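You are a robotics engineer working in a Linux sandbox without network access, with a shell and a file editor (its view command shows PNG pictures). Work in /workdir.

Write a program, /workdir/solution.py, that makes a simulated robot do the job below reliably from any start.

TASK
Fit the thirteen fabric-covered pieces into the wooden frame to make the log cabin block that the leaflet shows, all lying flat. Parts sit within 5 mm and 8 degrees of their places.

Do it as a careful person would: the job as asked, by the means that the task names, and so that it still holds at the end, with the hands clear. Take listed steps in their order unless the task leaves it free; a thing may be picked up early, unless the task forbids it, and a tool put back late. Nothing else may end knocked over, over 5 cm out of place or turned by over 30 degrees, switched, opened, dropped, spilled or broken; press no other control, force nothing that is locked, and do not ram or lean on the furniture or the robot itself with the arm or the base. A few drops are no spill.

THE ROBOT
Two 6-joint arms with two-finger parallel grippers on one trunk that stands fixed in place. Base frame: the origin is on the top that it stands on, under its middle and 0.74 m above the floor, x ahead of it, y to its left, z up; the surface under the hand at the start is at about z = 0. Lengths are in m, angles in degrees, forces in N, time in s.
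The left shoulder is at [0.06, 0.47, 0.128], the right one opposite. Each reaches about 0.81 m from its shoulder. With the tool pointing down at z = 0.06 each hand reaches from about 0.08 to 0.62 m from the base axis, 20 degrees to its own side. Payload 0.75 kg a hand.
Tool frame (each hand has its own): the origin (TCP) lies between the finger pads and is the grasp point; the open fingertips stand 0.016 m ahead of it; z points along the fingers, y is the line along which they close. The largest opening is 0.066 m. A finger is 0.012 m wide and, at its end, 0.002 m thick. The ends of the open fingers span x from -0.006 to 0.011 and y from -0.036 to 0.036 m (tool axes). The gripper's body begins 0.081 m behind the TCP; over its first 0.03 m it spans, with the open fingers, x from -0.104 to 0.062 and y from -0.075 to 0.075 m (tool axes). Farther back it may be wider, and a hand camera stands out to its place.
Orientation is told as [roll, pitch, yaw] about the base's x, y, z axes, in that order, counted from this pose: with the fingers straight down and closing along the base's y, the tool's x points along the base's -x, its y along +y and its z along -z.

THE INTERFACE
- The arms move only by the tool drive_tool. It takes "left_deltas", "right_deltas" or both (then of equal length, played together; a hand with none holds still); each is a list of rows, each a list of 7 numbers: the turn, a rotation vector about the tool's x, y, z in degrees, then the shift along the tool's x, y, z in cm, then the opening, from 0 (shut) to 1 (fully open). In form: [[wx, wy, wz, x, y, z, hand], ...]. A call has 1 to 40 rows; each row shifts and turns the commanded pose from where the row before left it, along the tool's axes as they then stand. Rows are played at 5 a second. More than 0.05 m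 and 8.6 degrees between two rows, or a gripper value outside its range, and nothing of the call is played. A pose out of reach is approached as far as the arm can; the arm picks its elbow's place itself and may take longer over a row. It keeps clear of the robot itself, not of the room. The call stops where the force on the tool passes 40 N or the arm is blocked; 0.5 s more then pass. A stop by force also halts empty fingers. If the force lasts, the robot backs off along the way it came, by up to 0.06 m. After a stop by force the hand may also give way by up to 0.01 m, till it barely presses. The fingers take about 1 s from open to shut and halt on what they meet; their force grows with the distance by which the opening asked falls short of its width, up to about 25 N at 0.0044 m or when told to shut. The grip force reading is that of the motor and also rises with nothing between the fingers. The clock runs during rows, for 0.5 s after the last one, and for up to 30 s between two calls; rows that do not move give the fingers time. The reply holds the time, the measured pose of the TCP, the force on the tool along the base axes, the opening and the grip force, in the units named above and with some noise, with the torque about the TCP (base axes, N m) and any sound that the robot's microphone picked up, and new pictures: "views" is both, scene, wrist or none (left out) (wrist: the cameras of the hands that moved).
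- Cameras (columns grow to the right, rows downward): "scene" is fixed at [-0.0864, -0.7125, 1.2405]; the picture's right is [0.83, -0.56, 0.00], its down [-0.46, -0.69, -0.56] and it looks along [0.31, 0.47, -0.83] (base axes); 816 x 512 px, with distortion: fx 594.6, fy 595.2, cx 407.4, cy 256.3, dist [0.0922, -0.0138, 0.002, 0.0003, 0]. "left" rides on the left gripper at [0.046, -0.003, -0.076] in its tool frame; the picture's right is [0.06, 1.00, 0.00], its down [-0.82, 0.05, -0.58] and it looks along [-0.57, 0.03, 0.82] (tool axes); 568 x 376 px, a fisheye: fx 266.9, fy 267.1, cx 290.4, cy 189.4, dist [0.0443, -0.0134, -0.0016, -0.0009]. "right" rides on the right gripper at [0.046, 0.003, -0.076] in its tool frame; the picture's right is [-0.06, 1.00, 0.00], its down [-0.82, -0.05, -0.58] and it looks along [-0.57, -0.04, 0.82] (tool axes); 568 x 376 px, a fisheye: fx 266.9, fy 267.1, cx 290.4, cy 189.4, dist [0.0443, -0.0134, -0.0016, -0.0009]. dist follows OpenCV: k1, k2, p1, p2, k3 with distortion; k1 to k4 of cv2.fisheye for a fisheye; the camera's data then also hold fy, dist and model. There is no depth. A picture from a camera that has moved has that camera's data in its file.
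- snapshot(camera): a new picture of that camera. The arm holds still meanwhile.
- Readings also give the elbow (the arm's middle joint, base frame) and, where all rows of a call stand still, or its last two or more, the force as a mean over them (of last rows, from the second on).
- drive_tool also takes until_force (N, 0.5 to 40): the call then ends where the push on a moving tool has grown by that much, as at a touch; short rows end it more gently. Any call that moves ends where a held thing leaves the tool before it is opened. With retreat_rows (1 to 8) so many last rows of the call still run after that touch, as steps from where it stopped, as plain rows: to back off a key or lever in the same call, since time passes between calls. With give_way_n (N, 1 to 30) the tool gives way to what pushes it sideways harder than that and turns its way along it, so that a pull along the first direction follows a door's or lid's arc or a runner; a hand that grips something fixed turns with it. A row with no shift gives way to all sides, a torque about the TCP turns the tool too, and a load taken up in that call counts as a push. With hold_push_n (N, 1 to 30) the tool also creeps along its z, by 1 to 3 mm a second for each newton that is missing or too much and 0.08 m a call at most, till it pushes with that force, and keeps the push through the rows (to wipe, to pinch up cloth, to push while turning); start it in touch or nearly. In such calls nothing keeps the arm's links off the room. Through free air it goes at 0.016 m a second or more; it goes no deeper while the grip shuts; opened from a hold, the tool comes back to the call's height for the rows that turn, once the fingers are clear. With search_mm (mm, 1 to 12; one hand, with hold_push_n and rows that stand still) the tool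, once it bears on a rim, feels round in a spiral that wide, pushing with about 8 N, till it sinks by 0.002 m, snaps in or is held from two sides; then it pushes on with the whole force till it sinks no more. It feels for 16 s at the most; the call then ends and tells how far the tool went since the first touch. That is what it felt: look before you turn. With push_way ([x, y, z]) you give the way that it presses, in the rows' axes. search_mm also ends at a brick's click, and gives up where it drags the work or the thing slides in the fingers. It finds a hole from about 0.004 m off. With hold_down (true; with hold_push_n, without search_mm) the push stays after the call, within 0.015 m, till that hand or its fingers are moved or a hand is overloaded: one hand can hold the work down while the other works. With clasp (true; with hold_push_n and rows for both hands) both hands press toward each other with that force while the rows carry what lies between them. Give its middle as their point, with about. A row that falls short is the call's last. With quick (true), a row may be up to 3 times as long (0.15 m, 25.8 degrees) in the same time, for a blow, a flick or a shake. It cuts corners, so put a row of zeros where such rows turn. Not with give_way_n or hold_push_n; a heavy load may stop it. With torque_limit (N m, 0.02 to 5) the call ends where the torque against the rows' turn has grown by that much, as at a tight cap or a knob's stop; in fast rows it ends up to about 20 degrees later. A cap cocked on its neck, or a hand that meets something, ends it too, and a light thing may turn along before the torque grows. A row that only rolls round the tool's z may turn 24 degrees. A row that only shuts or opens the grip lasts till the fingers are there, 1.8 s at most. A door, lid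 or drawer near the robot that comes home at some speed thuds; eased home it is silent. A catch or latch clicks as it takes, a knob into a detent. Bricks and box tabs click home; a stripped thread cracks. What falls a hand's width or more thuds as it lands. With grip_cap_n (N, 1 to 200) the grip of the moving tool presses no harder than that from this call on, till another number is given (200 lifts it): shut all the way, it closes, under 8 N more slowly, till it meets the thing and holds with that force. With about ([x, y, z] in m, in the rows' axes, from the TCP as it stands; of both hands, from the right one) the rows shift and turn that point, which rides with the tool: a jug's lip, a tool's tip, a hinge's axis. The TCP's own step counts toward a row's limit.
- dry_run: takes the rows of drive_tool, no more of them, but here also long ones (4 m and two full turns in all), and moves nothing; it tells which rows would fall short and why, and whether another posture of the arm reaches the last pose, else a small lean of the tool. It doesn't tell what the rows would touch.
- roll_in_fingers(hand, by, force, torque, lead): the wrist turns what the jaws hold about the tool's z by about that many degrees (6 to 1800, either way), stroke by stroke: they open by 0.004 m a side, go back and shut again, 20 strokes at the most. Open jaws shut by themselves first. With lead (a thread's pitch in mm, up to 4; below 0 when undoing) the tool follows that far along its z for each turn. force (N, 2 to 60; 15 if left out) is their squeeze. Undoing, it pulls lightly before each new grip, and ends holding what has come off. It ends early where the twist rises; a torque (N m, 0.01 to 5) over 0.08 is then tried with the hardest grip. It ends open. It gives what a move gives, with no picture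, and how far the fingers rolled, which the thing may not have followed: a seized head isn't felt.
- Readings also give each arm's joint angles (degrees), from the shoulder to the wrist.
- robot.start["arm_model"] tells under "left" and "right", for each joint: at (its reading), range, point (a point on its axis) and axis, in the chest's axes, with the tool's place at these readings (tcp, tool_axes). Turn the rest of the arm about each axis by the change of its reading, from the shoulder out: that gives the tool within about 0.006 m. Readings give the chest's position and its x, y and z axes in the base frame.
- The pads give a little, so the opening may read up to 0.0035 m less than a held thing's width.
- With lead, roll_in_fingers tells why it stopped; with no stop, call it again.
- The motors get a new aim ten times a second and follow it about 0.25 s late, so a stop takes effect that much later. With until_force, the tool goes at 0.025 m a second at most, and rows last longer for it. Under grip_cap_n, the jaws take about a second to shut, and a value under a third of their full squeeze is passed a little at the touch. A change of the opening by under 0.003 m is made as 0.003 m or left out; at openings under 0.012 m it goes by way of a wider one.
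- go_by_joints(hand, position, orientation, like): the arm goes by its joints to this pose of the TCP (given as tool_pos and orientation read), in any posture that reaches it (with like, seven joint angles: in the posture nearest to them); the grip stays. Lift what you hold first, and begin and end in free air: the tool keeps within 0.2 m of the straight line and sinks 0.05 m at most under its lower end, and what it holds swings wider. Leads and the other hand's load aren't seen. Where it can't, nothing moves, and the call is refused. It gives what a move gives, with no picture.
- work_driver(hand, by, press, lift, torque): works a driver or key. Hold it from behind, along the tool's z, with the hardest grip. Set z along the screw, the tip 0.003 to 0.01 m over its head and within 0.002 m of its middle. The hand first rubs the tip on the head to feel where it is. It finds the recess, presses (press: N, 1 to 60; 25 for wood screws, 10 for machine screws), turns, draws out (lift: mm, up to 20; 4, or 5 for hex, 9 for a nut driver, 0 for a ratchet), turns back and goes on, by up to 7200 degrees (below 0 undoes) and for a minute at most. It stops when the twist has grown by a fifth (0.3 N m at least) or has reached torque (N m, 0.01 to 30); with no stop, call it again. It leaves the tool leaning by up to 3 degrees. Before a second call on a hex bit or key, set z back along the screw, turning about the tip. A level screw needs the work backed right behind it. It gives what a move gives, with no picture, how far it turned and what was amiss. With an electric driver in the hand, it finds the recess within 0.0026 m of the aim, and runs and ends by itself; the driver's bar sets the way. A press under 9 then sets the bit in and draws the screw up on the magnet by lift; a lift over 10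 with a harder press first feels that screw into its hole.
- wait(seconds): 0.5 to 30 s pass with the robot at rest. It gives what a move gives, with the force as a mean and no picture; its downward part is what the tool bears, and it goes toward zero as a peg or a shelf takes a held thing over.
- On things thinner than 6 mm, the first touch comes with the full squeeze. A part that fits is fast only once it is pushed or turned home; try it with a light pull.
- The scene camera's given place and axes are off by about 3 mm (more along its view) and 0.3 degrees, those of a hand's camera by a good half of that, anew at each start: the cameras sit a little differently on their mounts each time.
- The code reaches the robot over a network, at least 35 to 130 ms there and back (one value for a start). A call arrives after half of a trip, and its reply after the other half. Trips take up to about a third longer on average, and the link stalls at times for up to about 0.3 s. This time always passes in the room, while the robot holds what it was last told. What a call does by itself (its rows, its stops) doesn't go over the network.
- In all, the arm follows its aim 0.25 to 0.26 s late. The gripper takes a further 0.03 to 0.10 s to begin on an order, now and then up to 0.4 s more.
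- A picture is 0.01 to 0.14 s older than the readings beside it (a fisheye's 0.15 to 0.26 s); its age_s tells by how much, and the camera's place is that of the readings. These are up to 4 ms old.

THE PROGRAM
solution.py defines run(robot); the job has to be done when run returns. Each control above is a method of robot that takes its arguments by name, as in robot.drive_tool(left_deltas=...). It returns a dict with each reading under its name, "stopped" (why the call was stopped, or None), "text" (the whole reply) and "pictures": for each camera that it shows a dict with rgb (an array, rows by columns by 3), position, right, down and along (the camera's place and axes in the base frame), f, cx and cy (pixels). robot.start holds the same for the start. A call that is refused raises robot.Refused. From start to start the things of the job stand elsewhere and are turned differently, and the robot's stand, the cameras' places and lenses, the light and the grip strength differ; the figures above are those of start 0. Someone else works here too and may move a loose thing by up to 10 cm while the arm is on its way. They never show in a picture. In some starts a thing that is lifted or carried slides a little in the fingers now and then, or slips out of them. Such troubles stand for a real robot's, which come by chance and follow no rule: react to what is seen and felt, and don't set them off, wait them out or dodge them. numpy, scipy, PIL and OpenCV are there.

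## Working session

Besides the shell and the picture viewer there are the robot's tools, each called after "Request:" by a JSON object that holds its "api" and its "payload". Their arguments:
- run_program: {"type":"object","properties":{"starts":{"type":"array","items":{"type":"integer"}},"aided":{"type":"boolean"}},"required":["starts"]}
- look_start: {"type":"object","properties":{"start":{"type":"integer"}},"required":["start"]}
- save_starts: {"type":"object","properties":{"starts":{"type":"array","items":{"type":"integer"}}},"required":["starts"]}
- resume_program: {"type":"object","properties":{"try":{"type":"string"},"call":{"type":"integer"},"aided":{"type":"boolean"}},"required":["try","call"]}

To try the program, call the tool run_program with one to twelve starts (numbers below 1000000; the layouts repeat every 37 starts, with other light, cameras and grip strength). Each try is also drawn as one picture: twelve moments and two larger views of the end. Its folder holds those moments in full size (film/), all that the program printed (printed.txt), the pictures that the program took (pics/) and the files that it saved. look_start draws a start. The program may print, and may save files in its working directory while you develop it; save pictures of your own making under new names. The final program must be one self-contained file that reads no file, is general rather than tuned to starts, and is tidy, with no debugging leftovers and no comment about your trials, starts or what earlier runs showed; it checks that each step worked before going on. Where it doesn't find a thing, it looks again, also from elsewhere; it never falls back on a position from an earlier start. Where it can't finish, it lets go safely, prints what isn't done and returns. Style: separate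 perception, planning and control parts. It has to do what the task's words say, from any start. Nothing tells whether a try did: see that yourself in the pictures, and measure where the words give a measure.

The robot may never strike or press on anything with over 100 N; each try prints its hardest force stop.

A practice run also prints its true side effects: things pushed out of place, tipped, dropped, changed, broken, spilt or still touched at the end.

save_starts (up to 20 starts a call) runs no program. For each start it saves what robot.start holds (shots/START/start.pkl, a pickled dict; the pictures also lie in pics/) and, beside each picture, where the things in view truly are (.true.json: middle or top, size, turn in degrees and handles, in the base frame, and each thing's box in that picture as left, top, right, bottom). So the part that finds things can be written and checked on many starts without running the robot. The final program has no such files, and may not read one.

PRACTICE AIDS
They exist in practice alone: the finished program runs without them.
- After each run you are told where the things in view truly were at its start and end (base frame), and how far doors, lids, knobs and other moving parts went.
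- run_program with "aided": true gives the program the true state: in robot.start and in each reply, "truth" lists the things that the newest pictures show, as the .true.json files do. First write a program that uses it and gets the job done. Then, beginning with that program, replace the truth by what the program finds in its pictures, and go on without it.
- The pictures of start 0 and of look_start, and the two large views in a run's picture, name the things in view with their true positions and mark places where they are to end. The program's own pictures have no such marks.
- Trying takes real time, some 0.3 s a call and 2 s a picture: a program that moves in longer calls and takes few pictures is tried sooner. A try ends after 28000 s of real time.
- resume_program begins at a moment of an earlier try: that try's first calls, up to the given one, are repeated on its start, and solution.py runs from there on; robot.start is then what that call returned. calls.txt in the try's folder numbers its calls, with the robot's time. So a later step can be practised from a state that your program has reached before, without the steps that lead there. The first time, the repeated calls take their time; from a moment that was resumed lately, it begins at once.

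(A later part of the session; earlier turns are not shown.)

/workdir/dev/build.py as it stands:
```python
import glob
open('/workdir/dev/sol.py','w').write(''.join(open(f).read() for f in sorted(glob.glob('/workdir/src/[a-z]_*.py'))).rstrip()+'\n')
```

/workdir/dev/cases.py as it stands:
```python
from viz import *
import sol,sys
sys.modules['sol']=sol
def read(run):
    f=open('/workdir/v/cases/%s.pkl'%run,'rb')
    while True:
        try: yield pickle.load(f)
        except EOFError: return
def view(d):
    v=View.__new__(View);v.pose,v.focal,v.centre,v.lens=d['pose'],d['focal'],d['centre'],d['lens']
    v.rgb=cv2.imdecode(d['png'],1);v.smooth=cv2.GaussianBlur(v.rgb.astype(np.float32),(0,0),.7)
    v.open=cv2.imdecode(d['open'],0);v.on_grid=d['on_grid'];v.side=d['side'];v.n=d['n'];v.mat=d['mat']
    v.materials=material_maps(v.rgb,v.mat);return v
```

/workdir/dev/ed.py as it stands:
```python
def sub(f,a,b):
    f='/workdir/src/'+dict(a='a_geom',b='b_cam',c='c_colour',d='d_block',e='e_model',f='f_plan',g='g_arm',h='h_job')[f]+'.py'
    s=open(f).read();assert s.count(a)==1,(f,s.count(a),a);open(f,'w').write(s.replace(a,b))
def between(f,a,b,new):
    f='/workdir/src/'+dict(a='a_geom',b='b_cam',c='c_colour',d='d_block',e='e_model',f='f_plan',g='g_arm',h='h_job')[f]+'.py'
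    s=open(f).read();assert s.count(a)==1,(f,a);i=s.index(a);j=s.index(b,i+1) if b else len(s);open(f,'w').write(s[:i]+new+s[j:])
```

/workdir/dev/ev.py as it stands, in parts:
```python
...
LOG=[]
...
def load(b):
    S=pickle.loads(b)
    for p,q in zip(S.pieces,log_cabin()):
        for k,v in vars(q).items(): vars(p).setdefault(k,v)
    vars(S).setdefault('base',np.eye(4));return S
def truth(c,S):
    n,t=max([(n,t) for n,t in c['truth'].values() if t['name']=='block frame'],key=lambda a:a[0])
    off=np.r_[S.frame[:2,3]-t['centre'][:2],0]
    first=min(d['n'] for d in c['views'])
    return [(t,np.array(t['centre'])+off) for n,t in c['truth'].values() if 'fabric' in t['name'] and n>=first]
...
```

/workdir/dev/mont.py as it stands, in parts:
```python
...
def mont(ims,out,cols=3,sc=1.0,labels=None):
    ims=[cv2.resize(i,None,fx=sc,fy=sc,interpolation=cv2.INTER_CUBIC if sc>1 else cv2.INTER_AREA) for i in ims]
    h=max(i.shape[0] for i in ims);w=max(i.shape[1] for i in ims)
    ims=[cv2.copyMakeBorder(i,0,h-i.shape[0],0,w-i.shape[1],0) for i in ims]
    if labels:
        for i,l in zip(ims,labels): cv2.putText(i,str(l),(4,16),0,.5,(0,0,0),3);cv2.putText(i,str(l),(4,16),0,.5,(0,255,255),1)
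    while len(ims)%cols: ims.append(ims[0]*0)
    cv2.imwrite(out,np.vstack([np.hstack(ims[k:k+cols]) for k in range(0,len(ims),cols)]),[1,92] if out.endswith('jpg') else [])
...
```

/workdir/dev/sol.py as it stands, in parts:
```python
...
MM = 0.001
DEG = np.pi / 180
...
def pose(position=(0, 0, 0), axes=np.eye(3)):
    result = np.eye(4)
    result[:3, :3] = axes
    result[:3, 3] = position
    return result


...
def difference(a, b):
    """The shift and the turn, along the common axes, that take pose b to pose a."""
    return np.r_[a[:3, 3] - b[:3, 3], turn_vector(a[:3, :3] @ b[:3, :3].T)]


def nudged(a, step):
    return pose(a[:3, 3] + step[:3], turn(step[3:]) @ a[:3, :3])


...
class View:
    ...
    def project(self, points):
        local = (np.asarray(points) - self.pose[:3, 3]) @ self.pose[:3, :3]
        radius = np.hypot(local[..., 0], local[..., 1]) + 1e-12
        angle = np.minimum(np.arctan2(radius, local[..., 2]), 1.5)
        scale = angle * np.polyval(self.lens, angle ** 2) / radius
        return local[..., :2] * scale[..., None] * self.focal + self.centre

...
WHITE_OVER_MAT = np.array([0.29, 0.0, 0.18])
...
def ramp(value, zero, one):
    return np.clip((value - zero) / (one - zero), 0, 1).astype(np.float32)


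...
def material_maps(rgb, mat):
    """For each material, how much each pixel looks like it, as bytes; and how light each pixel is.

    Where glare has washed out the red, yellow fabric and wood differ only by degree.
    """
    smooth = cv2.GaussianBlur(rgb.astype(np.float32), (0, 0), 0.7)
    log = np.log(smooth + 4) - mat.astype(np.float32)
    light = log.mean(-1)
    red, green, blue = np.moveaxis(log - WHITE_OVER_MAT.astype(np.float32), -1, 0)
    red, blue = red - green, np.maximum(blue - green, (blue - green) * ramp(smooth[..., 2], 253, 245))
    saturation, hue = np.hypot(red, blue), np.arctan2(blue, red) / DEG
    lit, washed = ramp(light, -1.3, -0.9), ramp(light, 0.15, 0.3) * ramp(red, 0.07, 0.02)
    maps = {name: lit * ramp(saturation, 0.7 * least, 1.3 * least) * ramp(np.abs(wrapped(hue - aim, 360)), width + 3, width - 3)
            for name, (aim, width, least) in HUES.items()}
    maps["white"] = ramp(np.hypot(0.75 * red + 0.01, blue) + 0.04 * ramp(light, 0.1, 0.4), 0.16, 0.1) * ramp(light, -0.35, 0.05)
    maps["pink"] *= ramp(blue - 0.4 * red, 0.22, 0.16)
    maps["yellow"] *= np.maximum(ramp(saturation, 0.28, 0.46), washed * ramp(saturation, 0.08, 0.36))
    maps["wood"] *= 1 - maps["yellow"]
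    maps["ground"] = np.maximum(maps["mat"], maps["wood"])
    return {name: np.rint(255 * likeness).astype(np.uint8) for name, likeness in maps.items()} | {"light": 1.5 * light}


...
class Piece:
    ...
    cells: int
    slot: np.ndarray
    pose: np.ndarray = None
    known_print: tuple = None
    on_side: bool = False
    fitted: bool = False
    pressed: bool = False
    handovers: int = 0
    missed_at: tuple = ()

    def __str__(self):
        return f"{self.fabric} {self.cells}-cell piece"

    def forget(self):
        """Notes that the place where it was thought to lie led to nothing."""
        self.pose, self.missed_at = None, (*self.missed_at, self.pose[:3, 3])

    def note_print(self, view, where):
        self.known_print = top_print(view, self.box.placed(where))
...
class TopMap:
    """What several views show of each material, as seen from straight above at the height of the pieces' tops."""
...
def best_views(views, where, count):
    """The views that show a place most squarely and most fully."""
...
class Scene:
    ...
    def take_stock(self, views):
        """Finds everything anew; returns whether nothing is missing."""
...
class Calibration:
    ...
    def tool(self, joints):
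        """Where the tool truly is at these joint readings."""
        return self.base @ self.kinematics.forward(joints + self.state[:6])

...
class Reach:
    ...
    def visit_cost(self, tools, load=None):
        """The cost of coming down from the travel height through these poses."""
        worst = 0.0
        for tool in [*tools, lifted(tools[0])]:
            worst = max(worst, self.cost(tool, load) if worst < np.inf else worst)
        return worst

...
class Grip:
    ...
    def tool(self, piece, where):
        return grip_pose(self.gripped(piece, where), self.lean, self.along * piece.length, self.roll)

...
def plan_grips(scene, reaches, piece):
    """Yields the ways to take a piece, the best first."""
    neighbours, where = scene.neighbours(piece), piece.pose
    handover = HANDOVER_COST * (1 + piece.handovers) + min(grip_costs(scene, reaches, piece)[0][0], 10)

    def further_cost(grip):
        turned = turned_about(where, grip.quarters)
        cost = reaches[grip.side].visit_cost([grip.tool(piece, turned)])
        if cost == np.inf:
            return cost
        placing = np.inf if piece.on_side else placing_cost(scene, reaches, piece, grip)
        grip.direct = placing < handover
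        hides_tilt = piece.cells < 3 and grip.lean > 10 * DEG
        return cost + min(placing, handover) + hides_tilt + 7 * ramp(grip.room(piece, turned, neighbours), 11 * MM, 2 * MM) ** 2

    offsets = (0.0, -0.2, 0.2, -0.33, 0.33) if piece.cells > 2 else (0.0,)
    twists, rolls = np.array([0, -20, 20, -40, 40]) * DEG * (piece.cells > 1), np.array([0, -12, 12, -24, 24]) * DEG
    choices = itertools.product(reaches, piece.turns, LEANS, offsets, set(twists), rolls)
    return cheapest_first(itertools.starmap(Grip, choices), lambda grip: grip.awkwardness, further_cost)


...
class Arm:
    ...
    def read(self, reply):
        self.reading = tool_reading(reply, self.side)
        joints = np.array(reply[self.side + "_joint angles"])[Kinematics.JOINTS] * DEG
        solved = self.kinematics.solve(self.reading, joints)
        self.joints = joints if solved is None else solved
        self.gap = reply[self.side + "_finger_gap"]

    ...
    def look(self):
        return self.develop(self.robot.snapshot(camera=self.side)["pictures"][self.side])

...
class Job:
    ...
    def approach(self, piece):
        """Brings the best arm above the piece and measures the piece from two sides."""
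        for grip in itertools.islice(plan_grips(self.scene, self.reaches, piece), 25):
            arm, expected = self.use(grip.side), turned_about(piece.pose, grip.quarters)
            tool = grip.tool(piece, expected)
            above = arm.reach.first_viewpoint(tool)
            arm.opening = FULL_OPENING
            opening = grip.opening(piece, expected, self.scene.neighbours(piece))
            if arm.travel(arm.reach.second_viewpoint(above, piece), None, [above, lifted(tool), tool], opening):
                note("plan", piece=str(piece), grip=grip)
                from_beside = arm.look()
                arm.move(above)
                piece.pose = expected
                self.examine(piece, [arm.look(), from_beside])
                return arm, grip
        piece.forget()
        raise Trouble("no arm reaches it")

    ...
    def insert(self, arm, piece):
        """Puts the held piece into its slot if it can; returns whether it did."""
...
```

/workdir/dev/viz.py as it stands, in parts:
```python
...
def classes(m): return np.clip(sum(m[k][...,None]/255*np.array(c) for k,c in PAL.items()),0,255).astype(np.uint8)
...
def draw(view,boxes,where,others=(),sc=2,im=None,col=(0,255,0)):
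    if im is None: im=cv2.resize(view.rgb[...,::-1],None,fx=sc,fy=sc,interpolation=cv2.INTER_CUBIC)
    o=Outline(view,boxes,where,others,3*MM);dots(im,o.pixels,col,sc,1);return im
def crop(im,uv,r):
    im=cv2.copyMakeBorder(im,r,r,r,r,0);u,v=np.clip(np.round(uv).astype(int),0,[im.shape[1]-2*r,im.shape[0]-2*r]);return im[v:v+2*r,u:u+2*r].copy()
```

```bash
cd /workdir/dev; rm -f ../v/a.jpg; cat > t75.py <<'E'
from ev import *
run,n,fab,cells=sys.argv[1],int(sys.argv[2]),sys.argv[3],int(sys.argv[4])
c=next(c for c in read(run) if c['n']==n and c['kind']=='take_stock')
S=load(c['scene']);vs=[view(d) for d in c['views']];S.take_stock(vs)
p=next(p for p in S.pieces if p.fabric==fab and p.cells==cells)
print([(x.round(3),t['yaw'],t['tilt']) for t,x in truth(c,S) if abs(t['size'][0]-p.length)<.002])
ims=[]
for tag,k in LOG:
    if tag=='candidate' and k['piece'] is p:
        f=k['fit'];print(f.pose[:3,3].round(3),'h%.2f q%.2f c%.2f'%(k['height'],f.quality,k['cover']))
        for v in best_views(vs,f.pose,3):
            uv=v.project(f.pose[:3,3]);ims+=[crop(draw(v,[p.box],f.pose,(),1),uv,100),crop(classes(v.materials),uv,100)]
mont(ims[:24],'/workdir/v/b.jpg',6,1.2)
t=cv2.resize(classes({k:m*255 for k,m in S.top.materials.items()}),None,fx=1.1,fy=1.1).transpose(1,0,2)[::-1,::-1]
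mont([cv2.imread('/workdir/v/b.jpg'),np.ascontiguousarray(t)],'/workdir/v/a.jpg',1,1)
E
python3 t75.py 027_start2030 38 pink 5
```

```text
[(array([ 0.47, -0.34,  0.01]), 16.0, 5), (array([0.49, 0.26, 0.01]), -88.0, 0)]
[ 0.32 -0.28  0.02] h0.41 q0.90 c-0.08
[ 0.33 -0.3   0.01] h0.41 q0.94 c0.04
[ 0.33 -0.3   0.02] h0.41 q0.87 c-0.06
[ 0.32 -0.26  0.01] h0.34 q0.76 c-0.79
```

View /workdir/v/a.jpg

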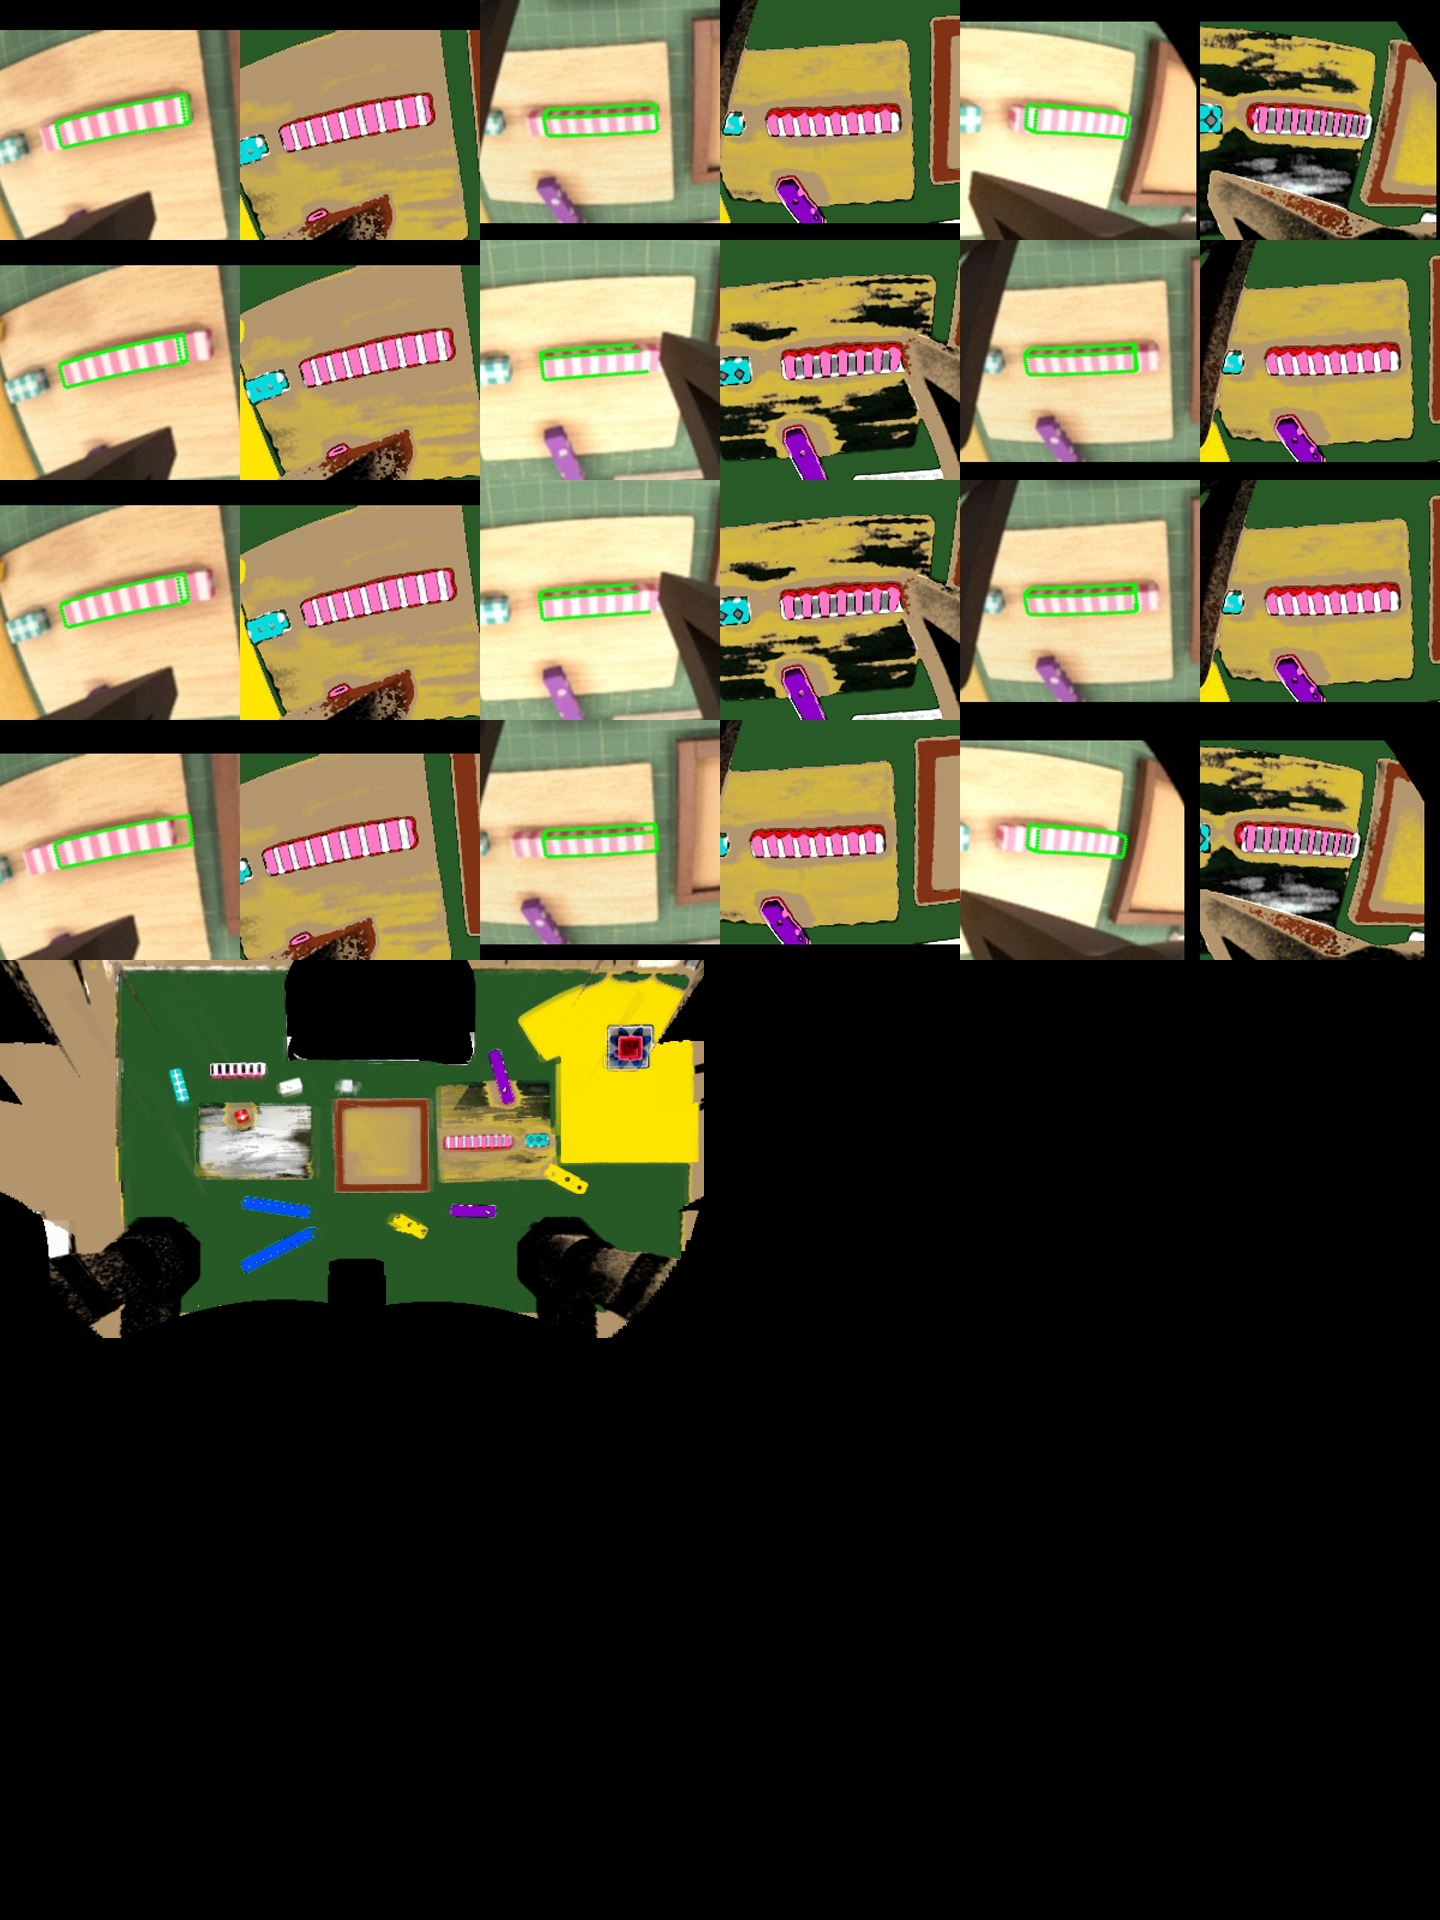

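```bash
cd /workdir/dev; cat > e77.py <<'E'
from ed import *
sub('c','''    red, green, blue = np.moveaxis(log - WHITE_OVER_MAT.astype(np.float32), -1, 0)
    red, blue = red - green, np.maximum(blue - green, (blue - green) * ramp(smooth[..., 2], 253, 245))
''','''    log -= WHITE_OVER_MAT.astype(np.float32)
    log += ramp(smooth, 245, 253) * (log.max(-1, keepdims=True) - log)
    red, blue = log[..., 0] - log[..., 1], log[..., 2] - log[..., 1]
''')
sub('c','''    Where glare has washed out the red, yellow fabric and wood differ only by degree.
''','''    An overexposed channel counts as high as the highest. Under glare, yellow fabric and wood differ only by degree.
''')
E
python3 e77.py; python3 build.py; rm -f ../v/a.jpg; cat > t76.py <<'E'
from ev import *
ims=[]
for run in sys.argv[1:]:
    c=next(read(run));S=load(c['after']);vs=[view(d) for d in c['views']];top=TopMap(vs,S.obstacles)
    ims.append(np.ascontiguousarray(classes({k:m*255 for k,m in top.materials.items()}).transpose(1,0,2)[::-1,::-1][50:310,80:560]))
mont(ims,'/workdir/v/a.jpg',3,1.25,sys.argv[1:])
E
python3 t76.py 027_start{2030,13,2013,1033,2058,2017,2040,2023,2037} 016_start{11,12,14}; cat ../v/d1.txt
```

```text
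017_start26 diverged at 71: dry_run vs drive_tool 71
017_start29 diverged at 86: snapshot vs drive_tool 86
017_start31 diverged at 108: dry_run vs drive_tool 108
017_start32 diverged at 121: dry_run vs drive_tool 121
```

View /workdir/v/a.jpg

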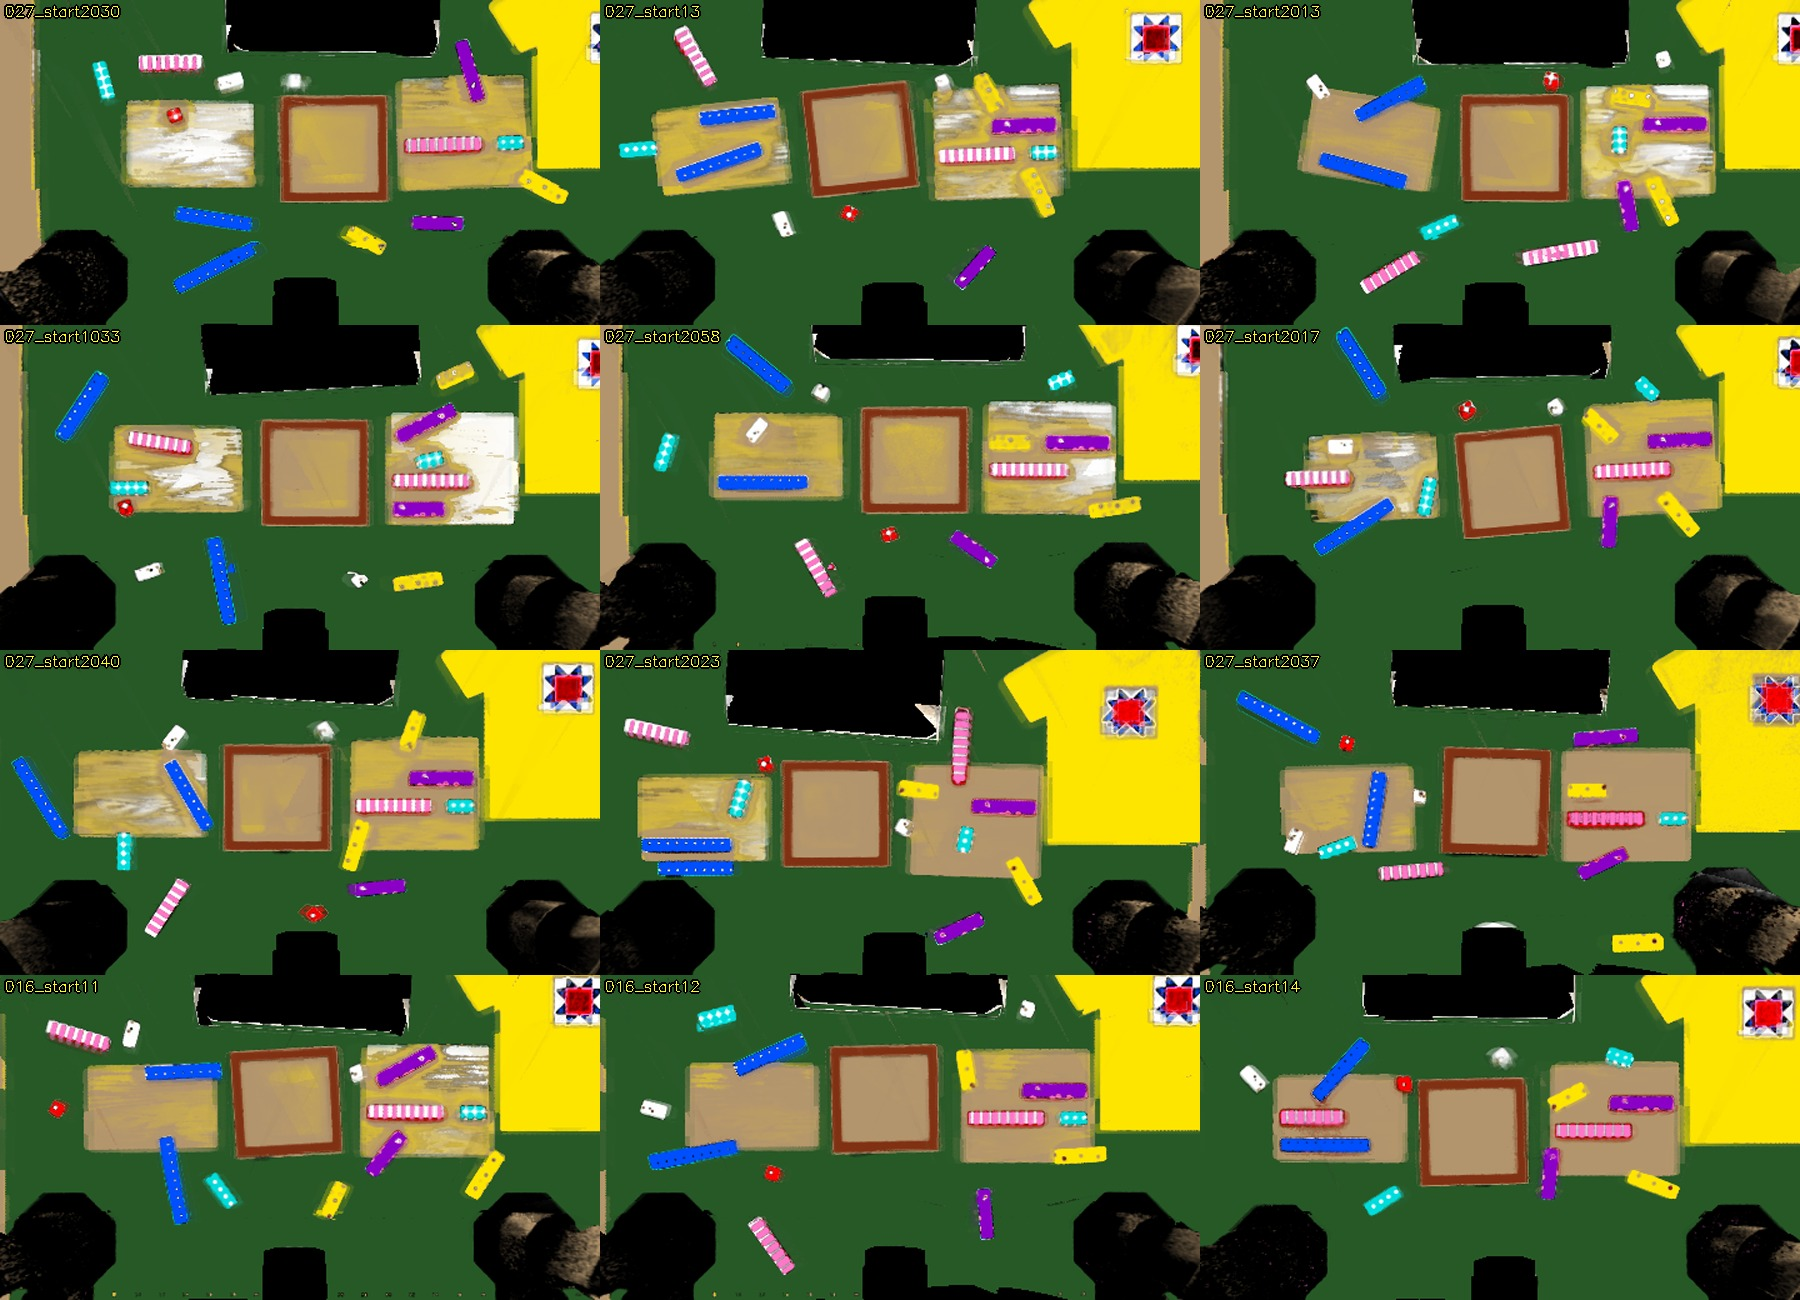

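```bash
cd /workdir/dev; cat > e78.py <<'E'
from ed import *
sub('d','''    missed_at: tuple = ()
''','''    missed_at: tuple = ()
    tried_from: tuple = ()
''')
sub('f','''        cost = reaches[grip.side].visit_cost([grip.tool(piece, turned)])
        if cost == np.inf:
            return cost
''','''        tool = grip.tool(piece, turned)
        cost = reaches[grip.side].visit_cost([tool]) + 0.7 * sum(is_near(tool, tried, 20 * MM, 12 * DEG) for tried in piece.tried_from)
        if cost == np.inf:
            return cost
''')
sub('f','''    """Yields the ways to take a piece, the best first."""''','''    """Yields the ways to take a piece, the best first. Those that have led to nothing count for less."""''')
sub('a','''def nudged(a, step):''','''def is_near(a, b, shift, angle):
    step = difference(a, b)
    return np.linalg.norm(step[:3]) < shift and np.linalg.norm(step[3:]) < angle


def nudged(a, step):''')
sub('h','''                from_beside = arm.look()
''','''                piece.tried_from += (tool,)
                from_beside = arm.look()
''')
E
python3 e78.py; python3 build.py; export OMP_NUM_THREADS=1; time python3 ev.py mi all '027*' '016*' > ../v/e1.txt 2>&1; grep -c . ../v/e1.txt; grep -E '!!|check|Error|was 1 now 0' ../v/e1.txt;  grep -E 'q0\.[0-6]|c0\.[0-4]|c-|l0\.[0-6]' ../v/e1.txt | grep -v '!!'; cat ../v/d1.txt
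```

```text
481
016_start12 379 teal 3-cell piece piece was 0 now 0 q0.00 c0.00 l0.43 err 82.3 0.2  !!
016_start14 78 blue 6-cell piece piece was 0 now 0 q0.63 c0.27 l-0.00 err 7.3 0.2  !!
016_start17 52 blue 7-cell piece piece was 0 now 0 q0.03 c0.00 l0.42 err 74.4 0.4  !!
016_start17 438 teal 3-cell piece home was 1 now 1 q0.68 c0.92 l0.97 err 4.1 1.9  !!
016_start18 104 blue 6-cell piece piece was 0 now 0 q0.51 c0.63 l0.16 err 4.5 0.3  !!
016_start18 515 teal 2-cell piece piece was 0 now 0 q1.00 c0.99 l0.50 err 18.0 0.7  !!
027_start1004 652 4 check: amiss [] least likeness 0.9
027_start1033 356 yellow 4-cell piece piece was 0 now 0 q0.13 c0.10 l0.91 err 734.1 75.7  !!
027_start13 311 purple 4-cell piece piece was 0 now 0 q0.17 c0.64 l0.03 err 15.9 2.4  !!
027_start2017 609 4 check: amiss [] least likeness 0.89
027_start2023 246 purple 4-cell piece piece was 0 now 0 q0.42 c0.40 l0.08 err 5.2 0.6  !!
027_start2023 644 2 check: amiss ['blue 7-cell piece', 'pink 6-cell piece', 'pink 5-cell piece', 'yellow 3-cell piece', 'white 1-cell piece'] least likeness 0.87
027_start2037 295 yellow 4-cell piece piece was 0 now 0 q0.04 c0.05 l0.19 err 16.8 2.8  !!
027_start2037 653 4 check: amiss [] least likeness 0.9
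027_start2040 163 pink 5-cell piece piece was 0 now 0 q0.60 c-1.52 l0.94 err 44.4 0.2  !!
027_start2040 958 teal 3-cell piece piece was 0 now 0 q0.88 c0.00 l0.95 err 1.0 0.4  !!
027_start2058 119 blue 7-cell piece piece was 1 now 1 q0.95 c0.97 l0.95 err 50.3 0.0  !!
016_start11 652 red 1-cell piece home was 1 now 1 q0.44 c0.94 l0.98 err 0.5 0.3  
016_start11 685 purple 5-cell piece home was 1 now 1 q0.62 c0.83 l0.96 err 3.0 0.4  
016_start12 657 red 1-cell piece home was 1 now 1 q0.44 c0.99 l0.98 err 3.0 0.0  
016_start14 708 red 1-cell piece home was 1 now 1 q0.44 c1.00 l0.97 err 0.6 0.1  
016_start16 589 red 1-cell piece home was 1 now 1 q0.41 c1.00 l0.98 err 3.5 0.4  
016_start17 556 white 1-cell piece home was 1 now 1 q0.59 c1.00 l0.93 err 1.4 0.6  
016_start17 612 red 1-cell piece home was 1 now 1 q0.35 c0.96 l0.98 err 2.7 0.7  
016_start21 523 white 1-cell piece home was 1 now 1 q0.55 c1.00 l0.97 err 1.5 0.4  
016_start21 564 red 1-cell piece home was 1 now 1 q0.45 c1.00 l0.97 err 1.1 0.3  
027_start1004 636 red 1-cell piece home was 1 now 1 q0.45 c1.00 l0.99 err 0.5 0.3  
027_start1033 454 yellow 3-cell piece piece was 0 now 1 q0.95 c0.46 l0.97 err 1.0 0.3  
027_start2023 635 red 1-cell piece home was 1 now 1 q0.23 c1.00 l0.98 err 1.5 0.1  
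027_start2037 149 pink 6-cell piece home was 1 now 1 q0.87 c0.46 l0.97 err 1.2 0.0  
027_start2037 247 purple 5-cell piece home was 1 now 1 q0.67 c0.86 l0.94 err 0.9 0.2  
027_start2058 583 yellow 3-cell piece piece was 0 now 1 q0.85 c0.26 l0.94 err 1.2 0.2  
017_start26 diverged at 71: dry_run vs drive_tool 71
017_start29 diverged at 86: snapshot vs drive_tool 86
017_start31 diverged at 108: dry_run vs drive_tool 108
017_start32 diverged at 121: dry_run vs drive_tool 121
real	3m16.674s
user	3m13.554s
sys	0m0.532s
```

```bash
cd /workdir; pkill -f dump2; cp dev/sol.py v/sol_028.py; cat > solution.py <<'E'
import sys; sys.path.insert(0,'/workdir/dev'); import wrap
def run(robot): wrap.run(robot)
E
```

```text
(no output)
```

Request:
{"api": "run_program", "payload": {"starts": [13,2013,1033,2030,2040,2023], "aided": true}}

```text
start 13: the program ran to its end; ended at 976 s after 639 calls; force stops 0; side effects: none; picture: runs/028_start13/film.png
truly, at the start (base frame, m): block frame middle [0.348, 0.069, 0.01], turned -84.0 degrees; fabric square middle [0.197, 0.089, 0.01], turned 154.0 degrees; fabric square middle [0.461, -0.095, 0.014], turned 112.0 degrees; short fabric log middle [0.175, 0.223, 0.01], turned -159.0 degrees; short fabric log middle [0.319, -0.3, 0.016], turned -88.0 degrees; short fabric log middle [0.326, 0.513, 0.013], turned 94.0 degrees; short fabric log middle [0.44, -0.188, 0.016], turned -152.0 degrees; long fabric log middle [0.238, -0.289, 0.016], turned -154.0 degrees; long fabric log middle [0.088, -0.161, 0.01], turned -42.0 degrees; long fabric log middle [0.373, -0.26, 0.016], turned -88.0 degrees; long fabric log middle [0.515, 0.399, 0.01], turned 29.0 degrees; long fabric log middle [0.314, -0.165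, 0.016], turned -88.0 degrees; long fabric log middle [0.394, 0.314, 0.016], turned -84.0 degrees; long fabric log middle [0.299, 0.351, 0.016], turned 109.0 degrees; small design board middle [0.334, 0.35, 0.003], turned -84.0 degrees; large design board middle [0.343, -0.206, 0.003], turned -88.0 degrees
truly, at the end (base frame, m): block frame middle [0.348, 0.069, 0.01], turned -84.0 degrees; fabric square middle [0.348, 0.07, 0.02], turned -174.0 degrees; fabric square middle [0.351, 0.043, 0.02], turned 5.0 degrees; short fabric log middle [0.323, 0.054, 0.02], turned 96.0 degrees; short fabric log middle [0.332, 0.093, 0.02], turned -174.0 degrees; short fabric log middle [0.374, 0.071, 0.02], turned -84.0 degrees; short fabric log middle [0.353, 0.018, 0.02], turned -174.0 degrees; long fabric log middle [0.299, 0.05, 0.02], turned -84.0 degrees; long fabric log middle [0.331, 0.118, 0.02], turned 6.0 degrees; long fabric log middle [0.399, 0.074, 0.02], turned -84.0 degrees; long fabric log middle [0.357, -0.006, 0.02], turned -174.0 degrees; long fabric log middle [0.274, 0.048, 0.02], turned -84.0 degrees; long fabric log middle [0.328, 0.142, 0.02], turned -174.0 degrees; long fabric log middle [0.423, 0.077, 0.02], turned 96.0 degrees; small design board middle [0.334, 0.35, 0.003], turned -84.0 degrees; yellow t-shirt middle [0.521, -0.522, -0.001], its own corners (two of the hem, then the upper outer ends) [[0.289, -0.359, 0.002], [0.289, -0.692, 0.002], [0.633, -0.704, -0.087], [0.636, -0.273, 0.003]], the middle of its top edge [0.724, -0.525, 0.002], 100% lying open

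start 2013: the program ran to its end; ended at 873 s after 601 calls; force stops 0; side effects: none; picture: runs/028_start2013/film.png
truly, at the start (base frame, m): block frame middle [0.33, -0.04, 0.01], turned -90.0 degrees; fabric square middle [0.467, -0.111, 0.01], turned -13.0 degrees; fabric square middle [0.509, -0.337, 0.01], turned 109.0 degrees; short fabric log middle [0.449, 0.353, 0.016], turned -143.0 degrees; short fabric log middle [0.345, -0.249, 0.016], turned -179.0 degrees; short fabric log middle [0.17, 0.111, 0.01], turned 114.0 degrees; short fabric log middle [0.429, -0.273, 0.016], turned -99.0 degrees; long fabric log middle [0.222, -0.335, 0.015], turned 27.0 degrees; long fabric log middle [0.212, -0.266, 0.014], turned -169.0 degrees; long fabric log middle [0.375, -0.36, 0.016], turned -89.0 degrees; long fabric log middle [0.078, 0.211, 0.01], turned 121.0 degrees; long fabric log middle [0.118, -0.13, 0.01], turned -80.0 degrees; long fabric log middle [0.425, 0.21, 0.016], turned 117.0 degrees; long fabric log middle [0.284, 0.264, 0.016], turned -105.0 degrees; small design board middle [0.349, 0.25, 0.003], turned -99.0 degrees; large design board middle [0.346, -0.305, 0.003], turned -89.0 degrees
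truly, at the end (base frame, m): block frame middle [0.33, -0.04, 0.01], turned -91.0 degrees; fabric square middle [0.331, -0.041, 0.02], turned -178.0 degrees; fabric square middle [0.33, -0.066, 0.02], turned 179.0 degrees; short fabric log middle [0.303, -0.052, 0.02], turned 89.0 degrees; short fabric log middle [0.318, -0.014, 0.02], turned -1.0 degrees; short fabric log middle [0.356, -0.04, 0.02], turned -91.0 degrees; short fabric log middle [0.329, -0.091, 0.02], turned -1.0 degrees; long fabric log middle [0.279, -0.053, 0.02], turned 89.0 degrees; long fabric log middle [0.319, 0.011, 0.02], turned -1.0 degrees; long fabric log middle [0.38, -0.04, 0.02], turned -91.0 degrees; long fabric log middle [0.329, -0.116, 0.02], turned -1.0 degrees; long fabric log middle [0.254, -0.052, 0.02], turned -91.0 degrees; long fabric log middle [0.318, 0.035, 0.02], turned -1.0 degrees; long fabric log middle [0.405, -0.041, 0.02], turned 89.0 degrees; large design board middle [0.346, -0.305, 0.003], turned -89.0 degrees; small design board middle [0.349, 0.25, 0.003], turned -99.0 degrees

start 1033: the program ran to its end; ended at 886 s after 572 calls; force stops 0; side effects: none; picture: runs/028_start1033/film.png
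truly, at the start (base frame, m): block frame middle [0.33, -0.04, 0.01], turned -90.0 degrees; fabric square middle [0.258, 0.339, 0.016], turned 18.0 degrees; fabric square middle [0.112, -0.126, 0.01], turned -137.0 degrees; short fabric log middle [0.129, 0.297, 0.01], turned -70.0 degrees; short fabric log middle [0.354, -0.27, 0.016], turned 102.0 degrees; short fabric log middle [0.298, 0.332, 0.016], turned 90.0 degrees; short fabric log middle [0.528, -0.32, 0.01], turned -66.0 degrees; long fabric log middle [0.109, -0.246, 0.01], turned 98.0 degrees; long fabric log middle [0.256, -0.248, 0.016], turned -90.0 degrees; long fabric log middle [0.428, -0.262, 0.016], turned 117.0 degrees; long fabric log middle [0.389, 0.271, 0.016], turned 81.0 degrees; long fabric log middle [0.312, -0.273, 0.016], turned -90.0 degrees; long fabric log middle [0.465, 0.428, 0.01], turned -34.0 degrees; long fabric log middle [0.111, 0.147, 0.01], turned -169.0 degrees; small design board middle [0.34, 0.235, 0.003], turned -90.0 degrees; log cabin leaflet middle [0.597, -0.033, 0.133], turned -87.0 degrees
truly, at the end (base frame, m): block frame middle [0.331, -0.04, 0.01], turned -90.0 degrees; fabric square middle [0.331, -0.04, 0.02], turned 180.0 degrees; fabric square middle [0.331, -0.066, 0.02], turned 180.0 degrees; short fabric log middle [0.305, -0.053, 0.02], turned -90.0 degrees; short fabric log middle [0.318, -0.013, 0.02], turned 180.0 degrees; short fabric log middle [0.357, -0.039, 0.02], turned 90.0 degrees; short fabric log middle [0.33, -0.09, 0.02], turned 180.0 degrees; long fabric log middle [0.28, -0.052, 0.02], turned 90.0 degrees; long fabric log middle [0.319, 0.011, 0.02], turned 0.0 degrees; long fabric log middle [0.382, -0.039, 0.02], turned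 90.0 degrees; long fabric log middle [0.33, -0.115, 0.02], turned 180.0 degrees; long fabric log middle [0.255, -0.052, 0.02], turned -90.0 degrees; long fabric log middle [0.318, 0.036, 0.02], turned 180.0 degrees; long fabric log middle [0.406, -0.04, 0.02], turned -90.0 degrees; large design board middle [0.34, -0.315, 0.003], turned -90.0 degrees; small design board middle [0.34, 0.235, 0.003], turned -90.0 degrees

start 2030: the program ran to its end; ended at 881 s after 589 calls; force stops 0; side effects: none; picture: runs/028_start2030/film.png
truly, at the start (base frame, m): block frame middle [0.328, -0.053, 0.01], turned -89.0 degrees; fabric square middle [0.393, 0.266, 0.016], turned -160.0 degrees; fabric square middle [0.465, 0.025, 0.01], turned -92.0 degrees; short fabric log middle [0.464, 0.154, 0.01], turned 106.0 degrees; short fabric log middle [0.339, -0.406, 0.016], turned -88.0 degrees; short fabric log middle [0.465, 0.41, 0.01], turned 15.0 degrees; short fabric log middle [0.143, -0.115, 0.01], turned -120.0 degrees; long fabric log middle [0.251, -0.473, 0.014], turned 63.0 degrees; long fabric log middle [0.177, -0.26, 0.01], turned 89.0 degrees; long fabric log middle [0.483, -0.324, 0.015], turned 16.0 degrees; long fabric log middle [0.502, 0.275, 0.01], turned -88.0 degrees; long fabric log middle [0.334, -0.271, 0.016], turned -88.0 degrees; long fabric log middle [0.186, 0.187, 0.01], turned -99.0 degrees; long fabric log middle [0.087, 0.186, 0.01], turned 118.0 degrees; small design board middle [0.34, 0.235, 0.003], turned -90.0 degrees; large design board middle [0.364, -0.313, 0.003], turned -88.0 degrees
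truly, at the end (base frame, m): block frame middle [0.328, -0.053, 0.01], turned -90.0 degrees; fabric square middle [0.328, -0.053, 0.02], turned -2.0 degrees; fabric square middle [0.328, -0.079, 0.02], turned 180.0 degrees; short fabric log middle [0.302, -0.065, 0.02], turned 90.0 degrees; short fabric log middle [0.315, -0.027, 0.02], turned 0.0 degrees; short fabric log middle [0.354, -0.052, 0.02], turned -90.0 degrees; short fabric log middle [0.328, -0.104, 0.02], turned 0.0 degrees; long fabric log middle [0.277, -0.065, 0.02], turned 90.0 degrees; long fabric log middle [0.316, -0.002, 0.02], turned 180.0 degrees; long fabric log middle [0.379, -0.052, 0.02], turned 90.0 degrees; long fabric log middle [0.328, -0.128, 0.02], turned 0.0 degrees; long fabric log middle [0.253, -0.066, 0.02], turned -90.0 degrees; long fabric log middle [0.315, 0.022, 0.02], turned 0.0 degrees; long fabric log middle [0.403, -0.053, 0.02], turned -90.0 degrees; large design board middle [0.364, -0.313, 0.003], turned -88.0 degrees; yellow t-shirt middle [0.521, -0.622, -0.001], its own corners (two of the hem, then the upper outer ends) [[0.289, -0.459, 0.002], [0.289, -0.792, 0.002], [0.633, -0.804, -0.087], [0.636, -0.373, 0.003]], the middle of its top edge [0.724, -0.625, 0.002], 100% lying open

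start 2040: the program ran to its end; ended at 928 s after 624 calls; force stops 0; side effects: none; picture: runs/028_start2040/film.png
truly, at the start (base frame, m): block frame middle [0.33, 0.06, 0.01], turned -90.0 degrees; fabric square middle [0.095, -0.014, 0.01], turned 133.0 degrees; fabric square middle [0.469, -0.033, 0.01], turned 122.0 degrees; short fabric log middle [0.449, 0.266, 0.013], turned 143.0 degrees; short fabric log middle [0.312, -0.307, 0.016], turned -90.0 degrees; short fabric log middle [0.221, 0.367, 0.013], turned 179.0 degrees; short fabric log middle [0.465, -0.21, 0.015], turned 162.0 degrees; long fabric log middle [0.233, -0.098, 0.016], turned -17.0 degrees; long fabric log middle [0.147, -0.146, 0.01], turned -84.0 degrees; long fabric log middle [0.368, -0.27, 0.016], turned -90.0 degrees; long fabric log middle [0.107, 0.282, 0.01], turned 147.0 degrees; long fabric log middle [0.312, -0.173, 0.016], turned -90.0 degrees; long fabric log middle [0.334, 0.237, 0.016], turned -150.0 degrees; long fabric log middle [0.33, 0.536, 0.01], turned -148.0 degrees; large design board middle [0.34, -0.215, 0.003], turned -90.0 degrees; small design board middle [0.34, 0.335, 0.003], turned -90.0 degrees
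truly, at the end (base frame, m): block frame middle [0.331, 0.059, 0.01], turned -90.0 degrees; fabric square middle [0.331, 0.057, 0.02], turned 90.0 degrees; fabric square middle [0.33, 0.033, 0.02], turned -90.0 degrees; short fabric log middle [0.305, 0.048, 0.02], turned 90.0 degrees; short fabric log middle [0.317, 0.085, 0.02], turned 180.0 degrees; short fabric log middle [0.357, 0.058, 0.02], turned -90.0 degrees; short fabric log middle [0.332, 0.008, 0.02], turned 180.0 degrees; long fabric log middle [0.28, 0.046, 0.02], turned -90.0 degrees; long fabric log middle [0.318, 0.11, 0.02], turned 0.0 degrees; long fabric log middle [0.381, 0.058, 0.02], turned -90.0 degrees; long fabric log middle [0.331, -0.017, 0.02], turned 0.0 degrees; long fabric log middle [0.255, 0.046, 0.02], turned -90.0 degrees; long fabric log middle [0.318, 0.134, 0.02], turned 180.0 degrees; long fabric log middle [0.406, 0.059, 0.02], turned 90.0 degrees; small design board middle [0.34, 0.335, 0.003], turned -90.0 degrees; yellow t-shirt middle [0.521, -0.522, -0.001], its own corners (two of the hem, then the upper outer ends) [[0.289, -0.359, 0.002], [0.289, -0.692, 0.002], [0.633, -0.704, -0.087], [0.636, -0.273, 0.003]], the middle of its top edge [0.724, -0.525, 0.002], 100% lying open

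start 2023: the program ran to its end; ended at 938 s after 626 calls; force stops 0; side effects: none; picture: runs/028_start2023/film.png
truly, at the start (base frame, m): block frame middle [0.298, 0.116, 0.01], turned -90.0 degrees; fabric square middle [0.398, 0.257, 0.01], turned 106.0 degrees; fabric square middle [0.271, -0.021, 0.013], turned -119.0 degrees; short fabric log middle [0.189, 0.645, 0.01], turned -150.0 degrees; short fabric log middle [0.245, -0.143, 0.016], turned 167.0 degrees; short fabric log middle [0.328, 0.308, 0.016], turned 163.0 degrees; short fabric log middle [0.345, -0.05, 0.016], turned 83.0 degrees; long fabric log middle [0.163, -0.261, 0.015], turned 30.0 degrees; long fabric log middle [0.065, -0.129, 0.01], turned -66.0 degrees; long fabric log middle [0.311, -0.22, 0.016], turned -92.0 degrees; long fabric log middle [0.463, 0.478, 0.01], turned 77.0 degrees; long fabric log middle [0.434, -0.133, 0.014], turned 178.0 degrees; long fabric log middle [0.188, 0.398, 0.01], turned 90.0 degrees; long fabric log middle [0.234, 0.415, 0.016], turned -90.0 degrees; yellow t-shirt middle [0.471, -0.472, -0.001], its own corners (two of the hem, then the upper outer ends) [[0.24, -0.308, 0.002], [0.24, -0.642, 0.002], [0.584, -0.654, -0.087], [0.586, -0.223, 0.003]], the middle of its top edge [0.674, -0.475, 0.002], 100% lying open; small design board middle [0.29, 0.385, 0.003], turned -90.0 degrees
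truly, at the end (base frame, m): block frame middle [0.298, 0.114, 0.01], turned -90.0 degrees; fabric square middle [0.298, 0.114, 0.02], turned -1.0 degrees; fabric square middle [0.299, 0.088, 0.02], turned 0.0 degrees; short fabric log middle [0.272, 0.103, 0.02], turned 90.0 degrees; short fabric log middle [0.285, 0.141, 0.02], turned 179.0 degrees; short fabric log middle [0.324, 0.114, 0.02], turned 90.0 degrees; short fabric log middle [0.298, 0.064, 0.02], turned 180.0 degrees; long fabric log middle [0.247, 0.103, 0.02], turned 90.0 degrees; long fabric log middle [0.286, 0.165, 0.02], turned 0.0 degrees; long fabric log middle [0.349, 0.113, 0.02], turned -90.0 degrees; long fabric log middle [0.298, 0.039, 0.02], turned 180.0 degrees; long fabric log middle [0.222, 0.102, 0.02], turned -90.0 degrees; long fabric log middle [0.286, 0.19, 0.02], turned 180.0 degrees; long fabric log middle [0.373, 0.113, 0.02], turned -90.0 degrees; small design board middle [0.29, 0.385, 0.003], turned -90.0 degrees; yellow t-shirt middle [0.471, -0.472, -0.001], its own corners (two of the hem, then the upper outer ends) [[0.24, -0.308, 0.002], [0.24, -0.642, 0.002], [0.584, -0.654, -0.087], [0.586, -0.223, 0.003]], the middle of its top edge [0.674, -0.475, 0.002], 100% lying open
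```

```bash
cd /workdir; cat dev/sumr.py; python3 dev/sumr.py 028; for d in runs/028_*; do echo $d; cat $d/said.txt 2>/dev/null; done
```

```text
import sys,glob,re,itertools
for d in sorted(glob.glob('/workdir/runs/%s*'%sys.argv[1])):
    try: L=open(d+'/notes.txt').read().splitlines()
    except FileNotFoundError: continue
    ev=[]
    for l in L:
        w=l.split()
        if w[2]=='trouble': ev.append((re.sub(r'-cell piece| piece=|why=','',' '+' '.join(w[3:]))[:90],w[0]))
        elif w[2]=='result':
            m=[float(x) for x in re.findall(r'-?\d+\.\d*',l.split('misfit')[1])]
            ev.append((w[3][6:8]+w[4][0]+('' if max(m)<3 else '!%s'%m),w[0]))
        elif w[2] in('put','pressed','survey'): ev.append((w[2],w[0]))
        elif w[2]=='inside':
            m=[float(x) for x in re.findall(r'-?\d+\.\d*',l.split('misfit')[1].split('rims')[0])];ev.append(('i' if m[0]<3 and max(m[1:])<12 else 'i%s'%[round(x) for x in m],w[0]))
    out=[]
    for k,g in itertools.groupby(ev,key=lambda e:e[0]):
        g=list(g);out.append(k+('x%d'%len(g) if len(g)>1 else '')+('@'+g[0][1] if len(k)>8 else ''))
    print(d.split('/')[-1],L[-1].split()[1],' '.join(out));print()
028_start1033 t873 survey i bl7 i bl6 i pi6![3.0, 2.4, -0.6]@147 put i pi5 i pu5 i pu4 i ye4 i ye3 i te3 i te2 i wh2 i[2, 12, 12]@485 wh1 put i re1

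028_start13 t962 survey i bl7 i bl6 i pi6 i pi5 put i[1, 15, 5]@237 pu5 put i pu4 i pressed ye4 i ye3 i te3 put i te2 i wh2 white 1 it needs another grip@528 put i wh1 i re1

028_start2013 t860 survey put i bl7 i bl6 i pi6 put i pi5 i pu5 i pu4 i ye4 i ye3 i te3 i te2 i wh2 i wh1 i re1

028_start2023 t926 survey i bl7 i bl6 i pi6 i pi5 put i[1, 12, 12]@244 pu5![3.3, -1.6, 0.8]@251 put i pu4 put i[1, 13, 13]@369 ye4 i ye3 i te3 put i te2 i wh2 i wh1 i re1

028_start2030 t868 survey i bl7 i bl6 i pi6 put i pi5 i pu5 i pu4 i ye4 i ye3 put i te3 i te2 i wh2 i[3, 10, 10]@515 wh1 put i re1

028_start2040 t914 survey i bl7 i bl6 i pi6 i pi5 i pu5 put i pu4 i ye4 i ye3 i te3 put i te2 i wh2 put i wh1 red 1 it needs another grip@553 put i re1

runs/028_start1033
runs/028_start13
Trying again with the white 1-cell piece: it needs another grip.
runs/028_start2013
runs/028_start2023
runs/028_start2030
runs/028_start2040
Trying again with the red 1-cell piece: it needs another grip.
```

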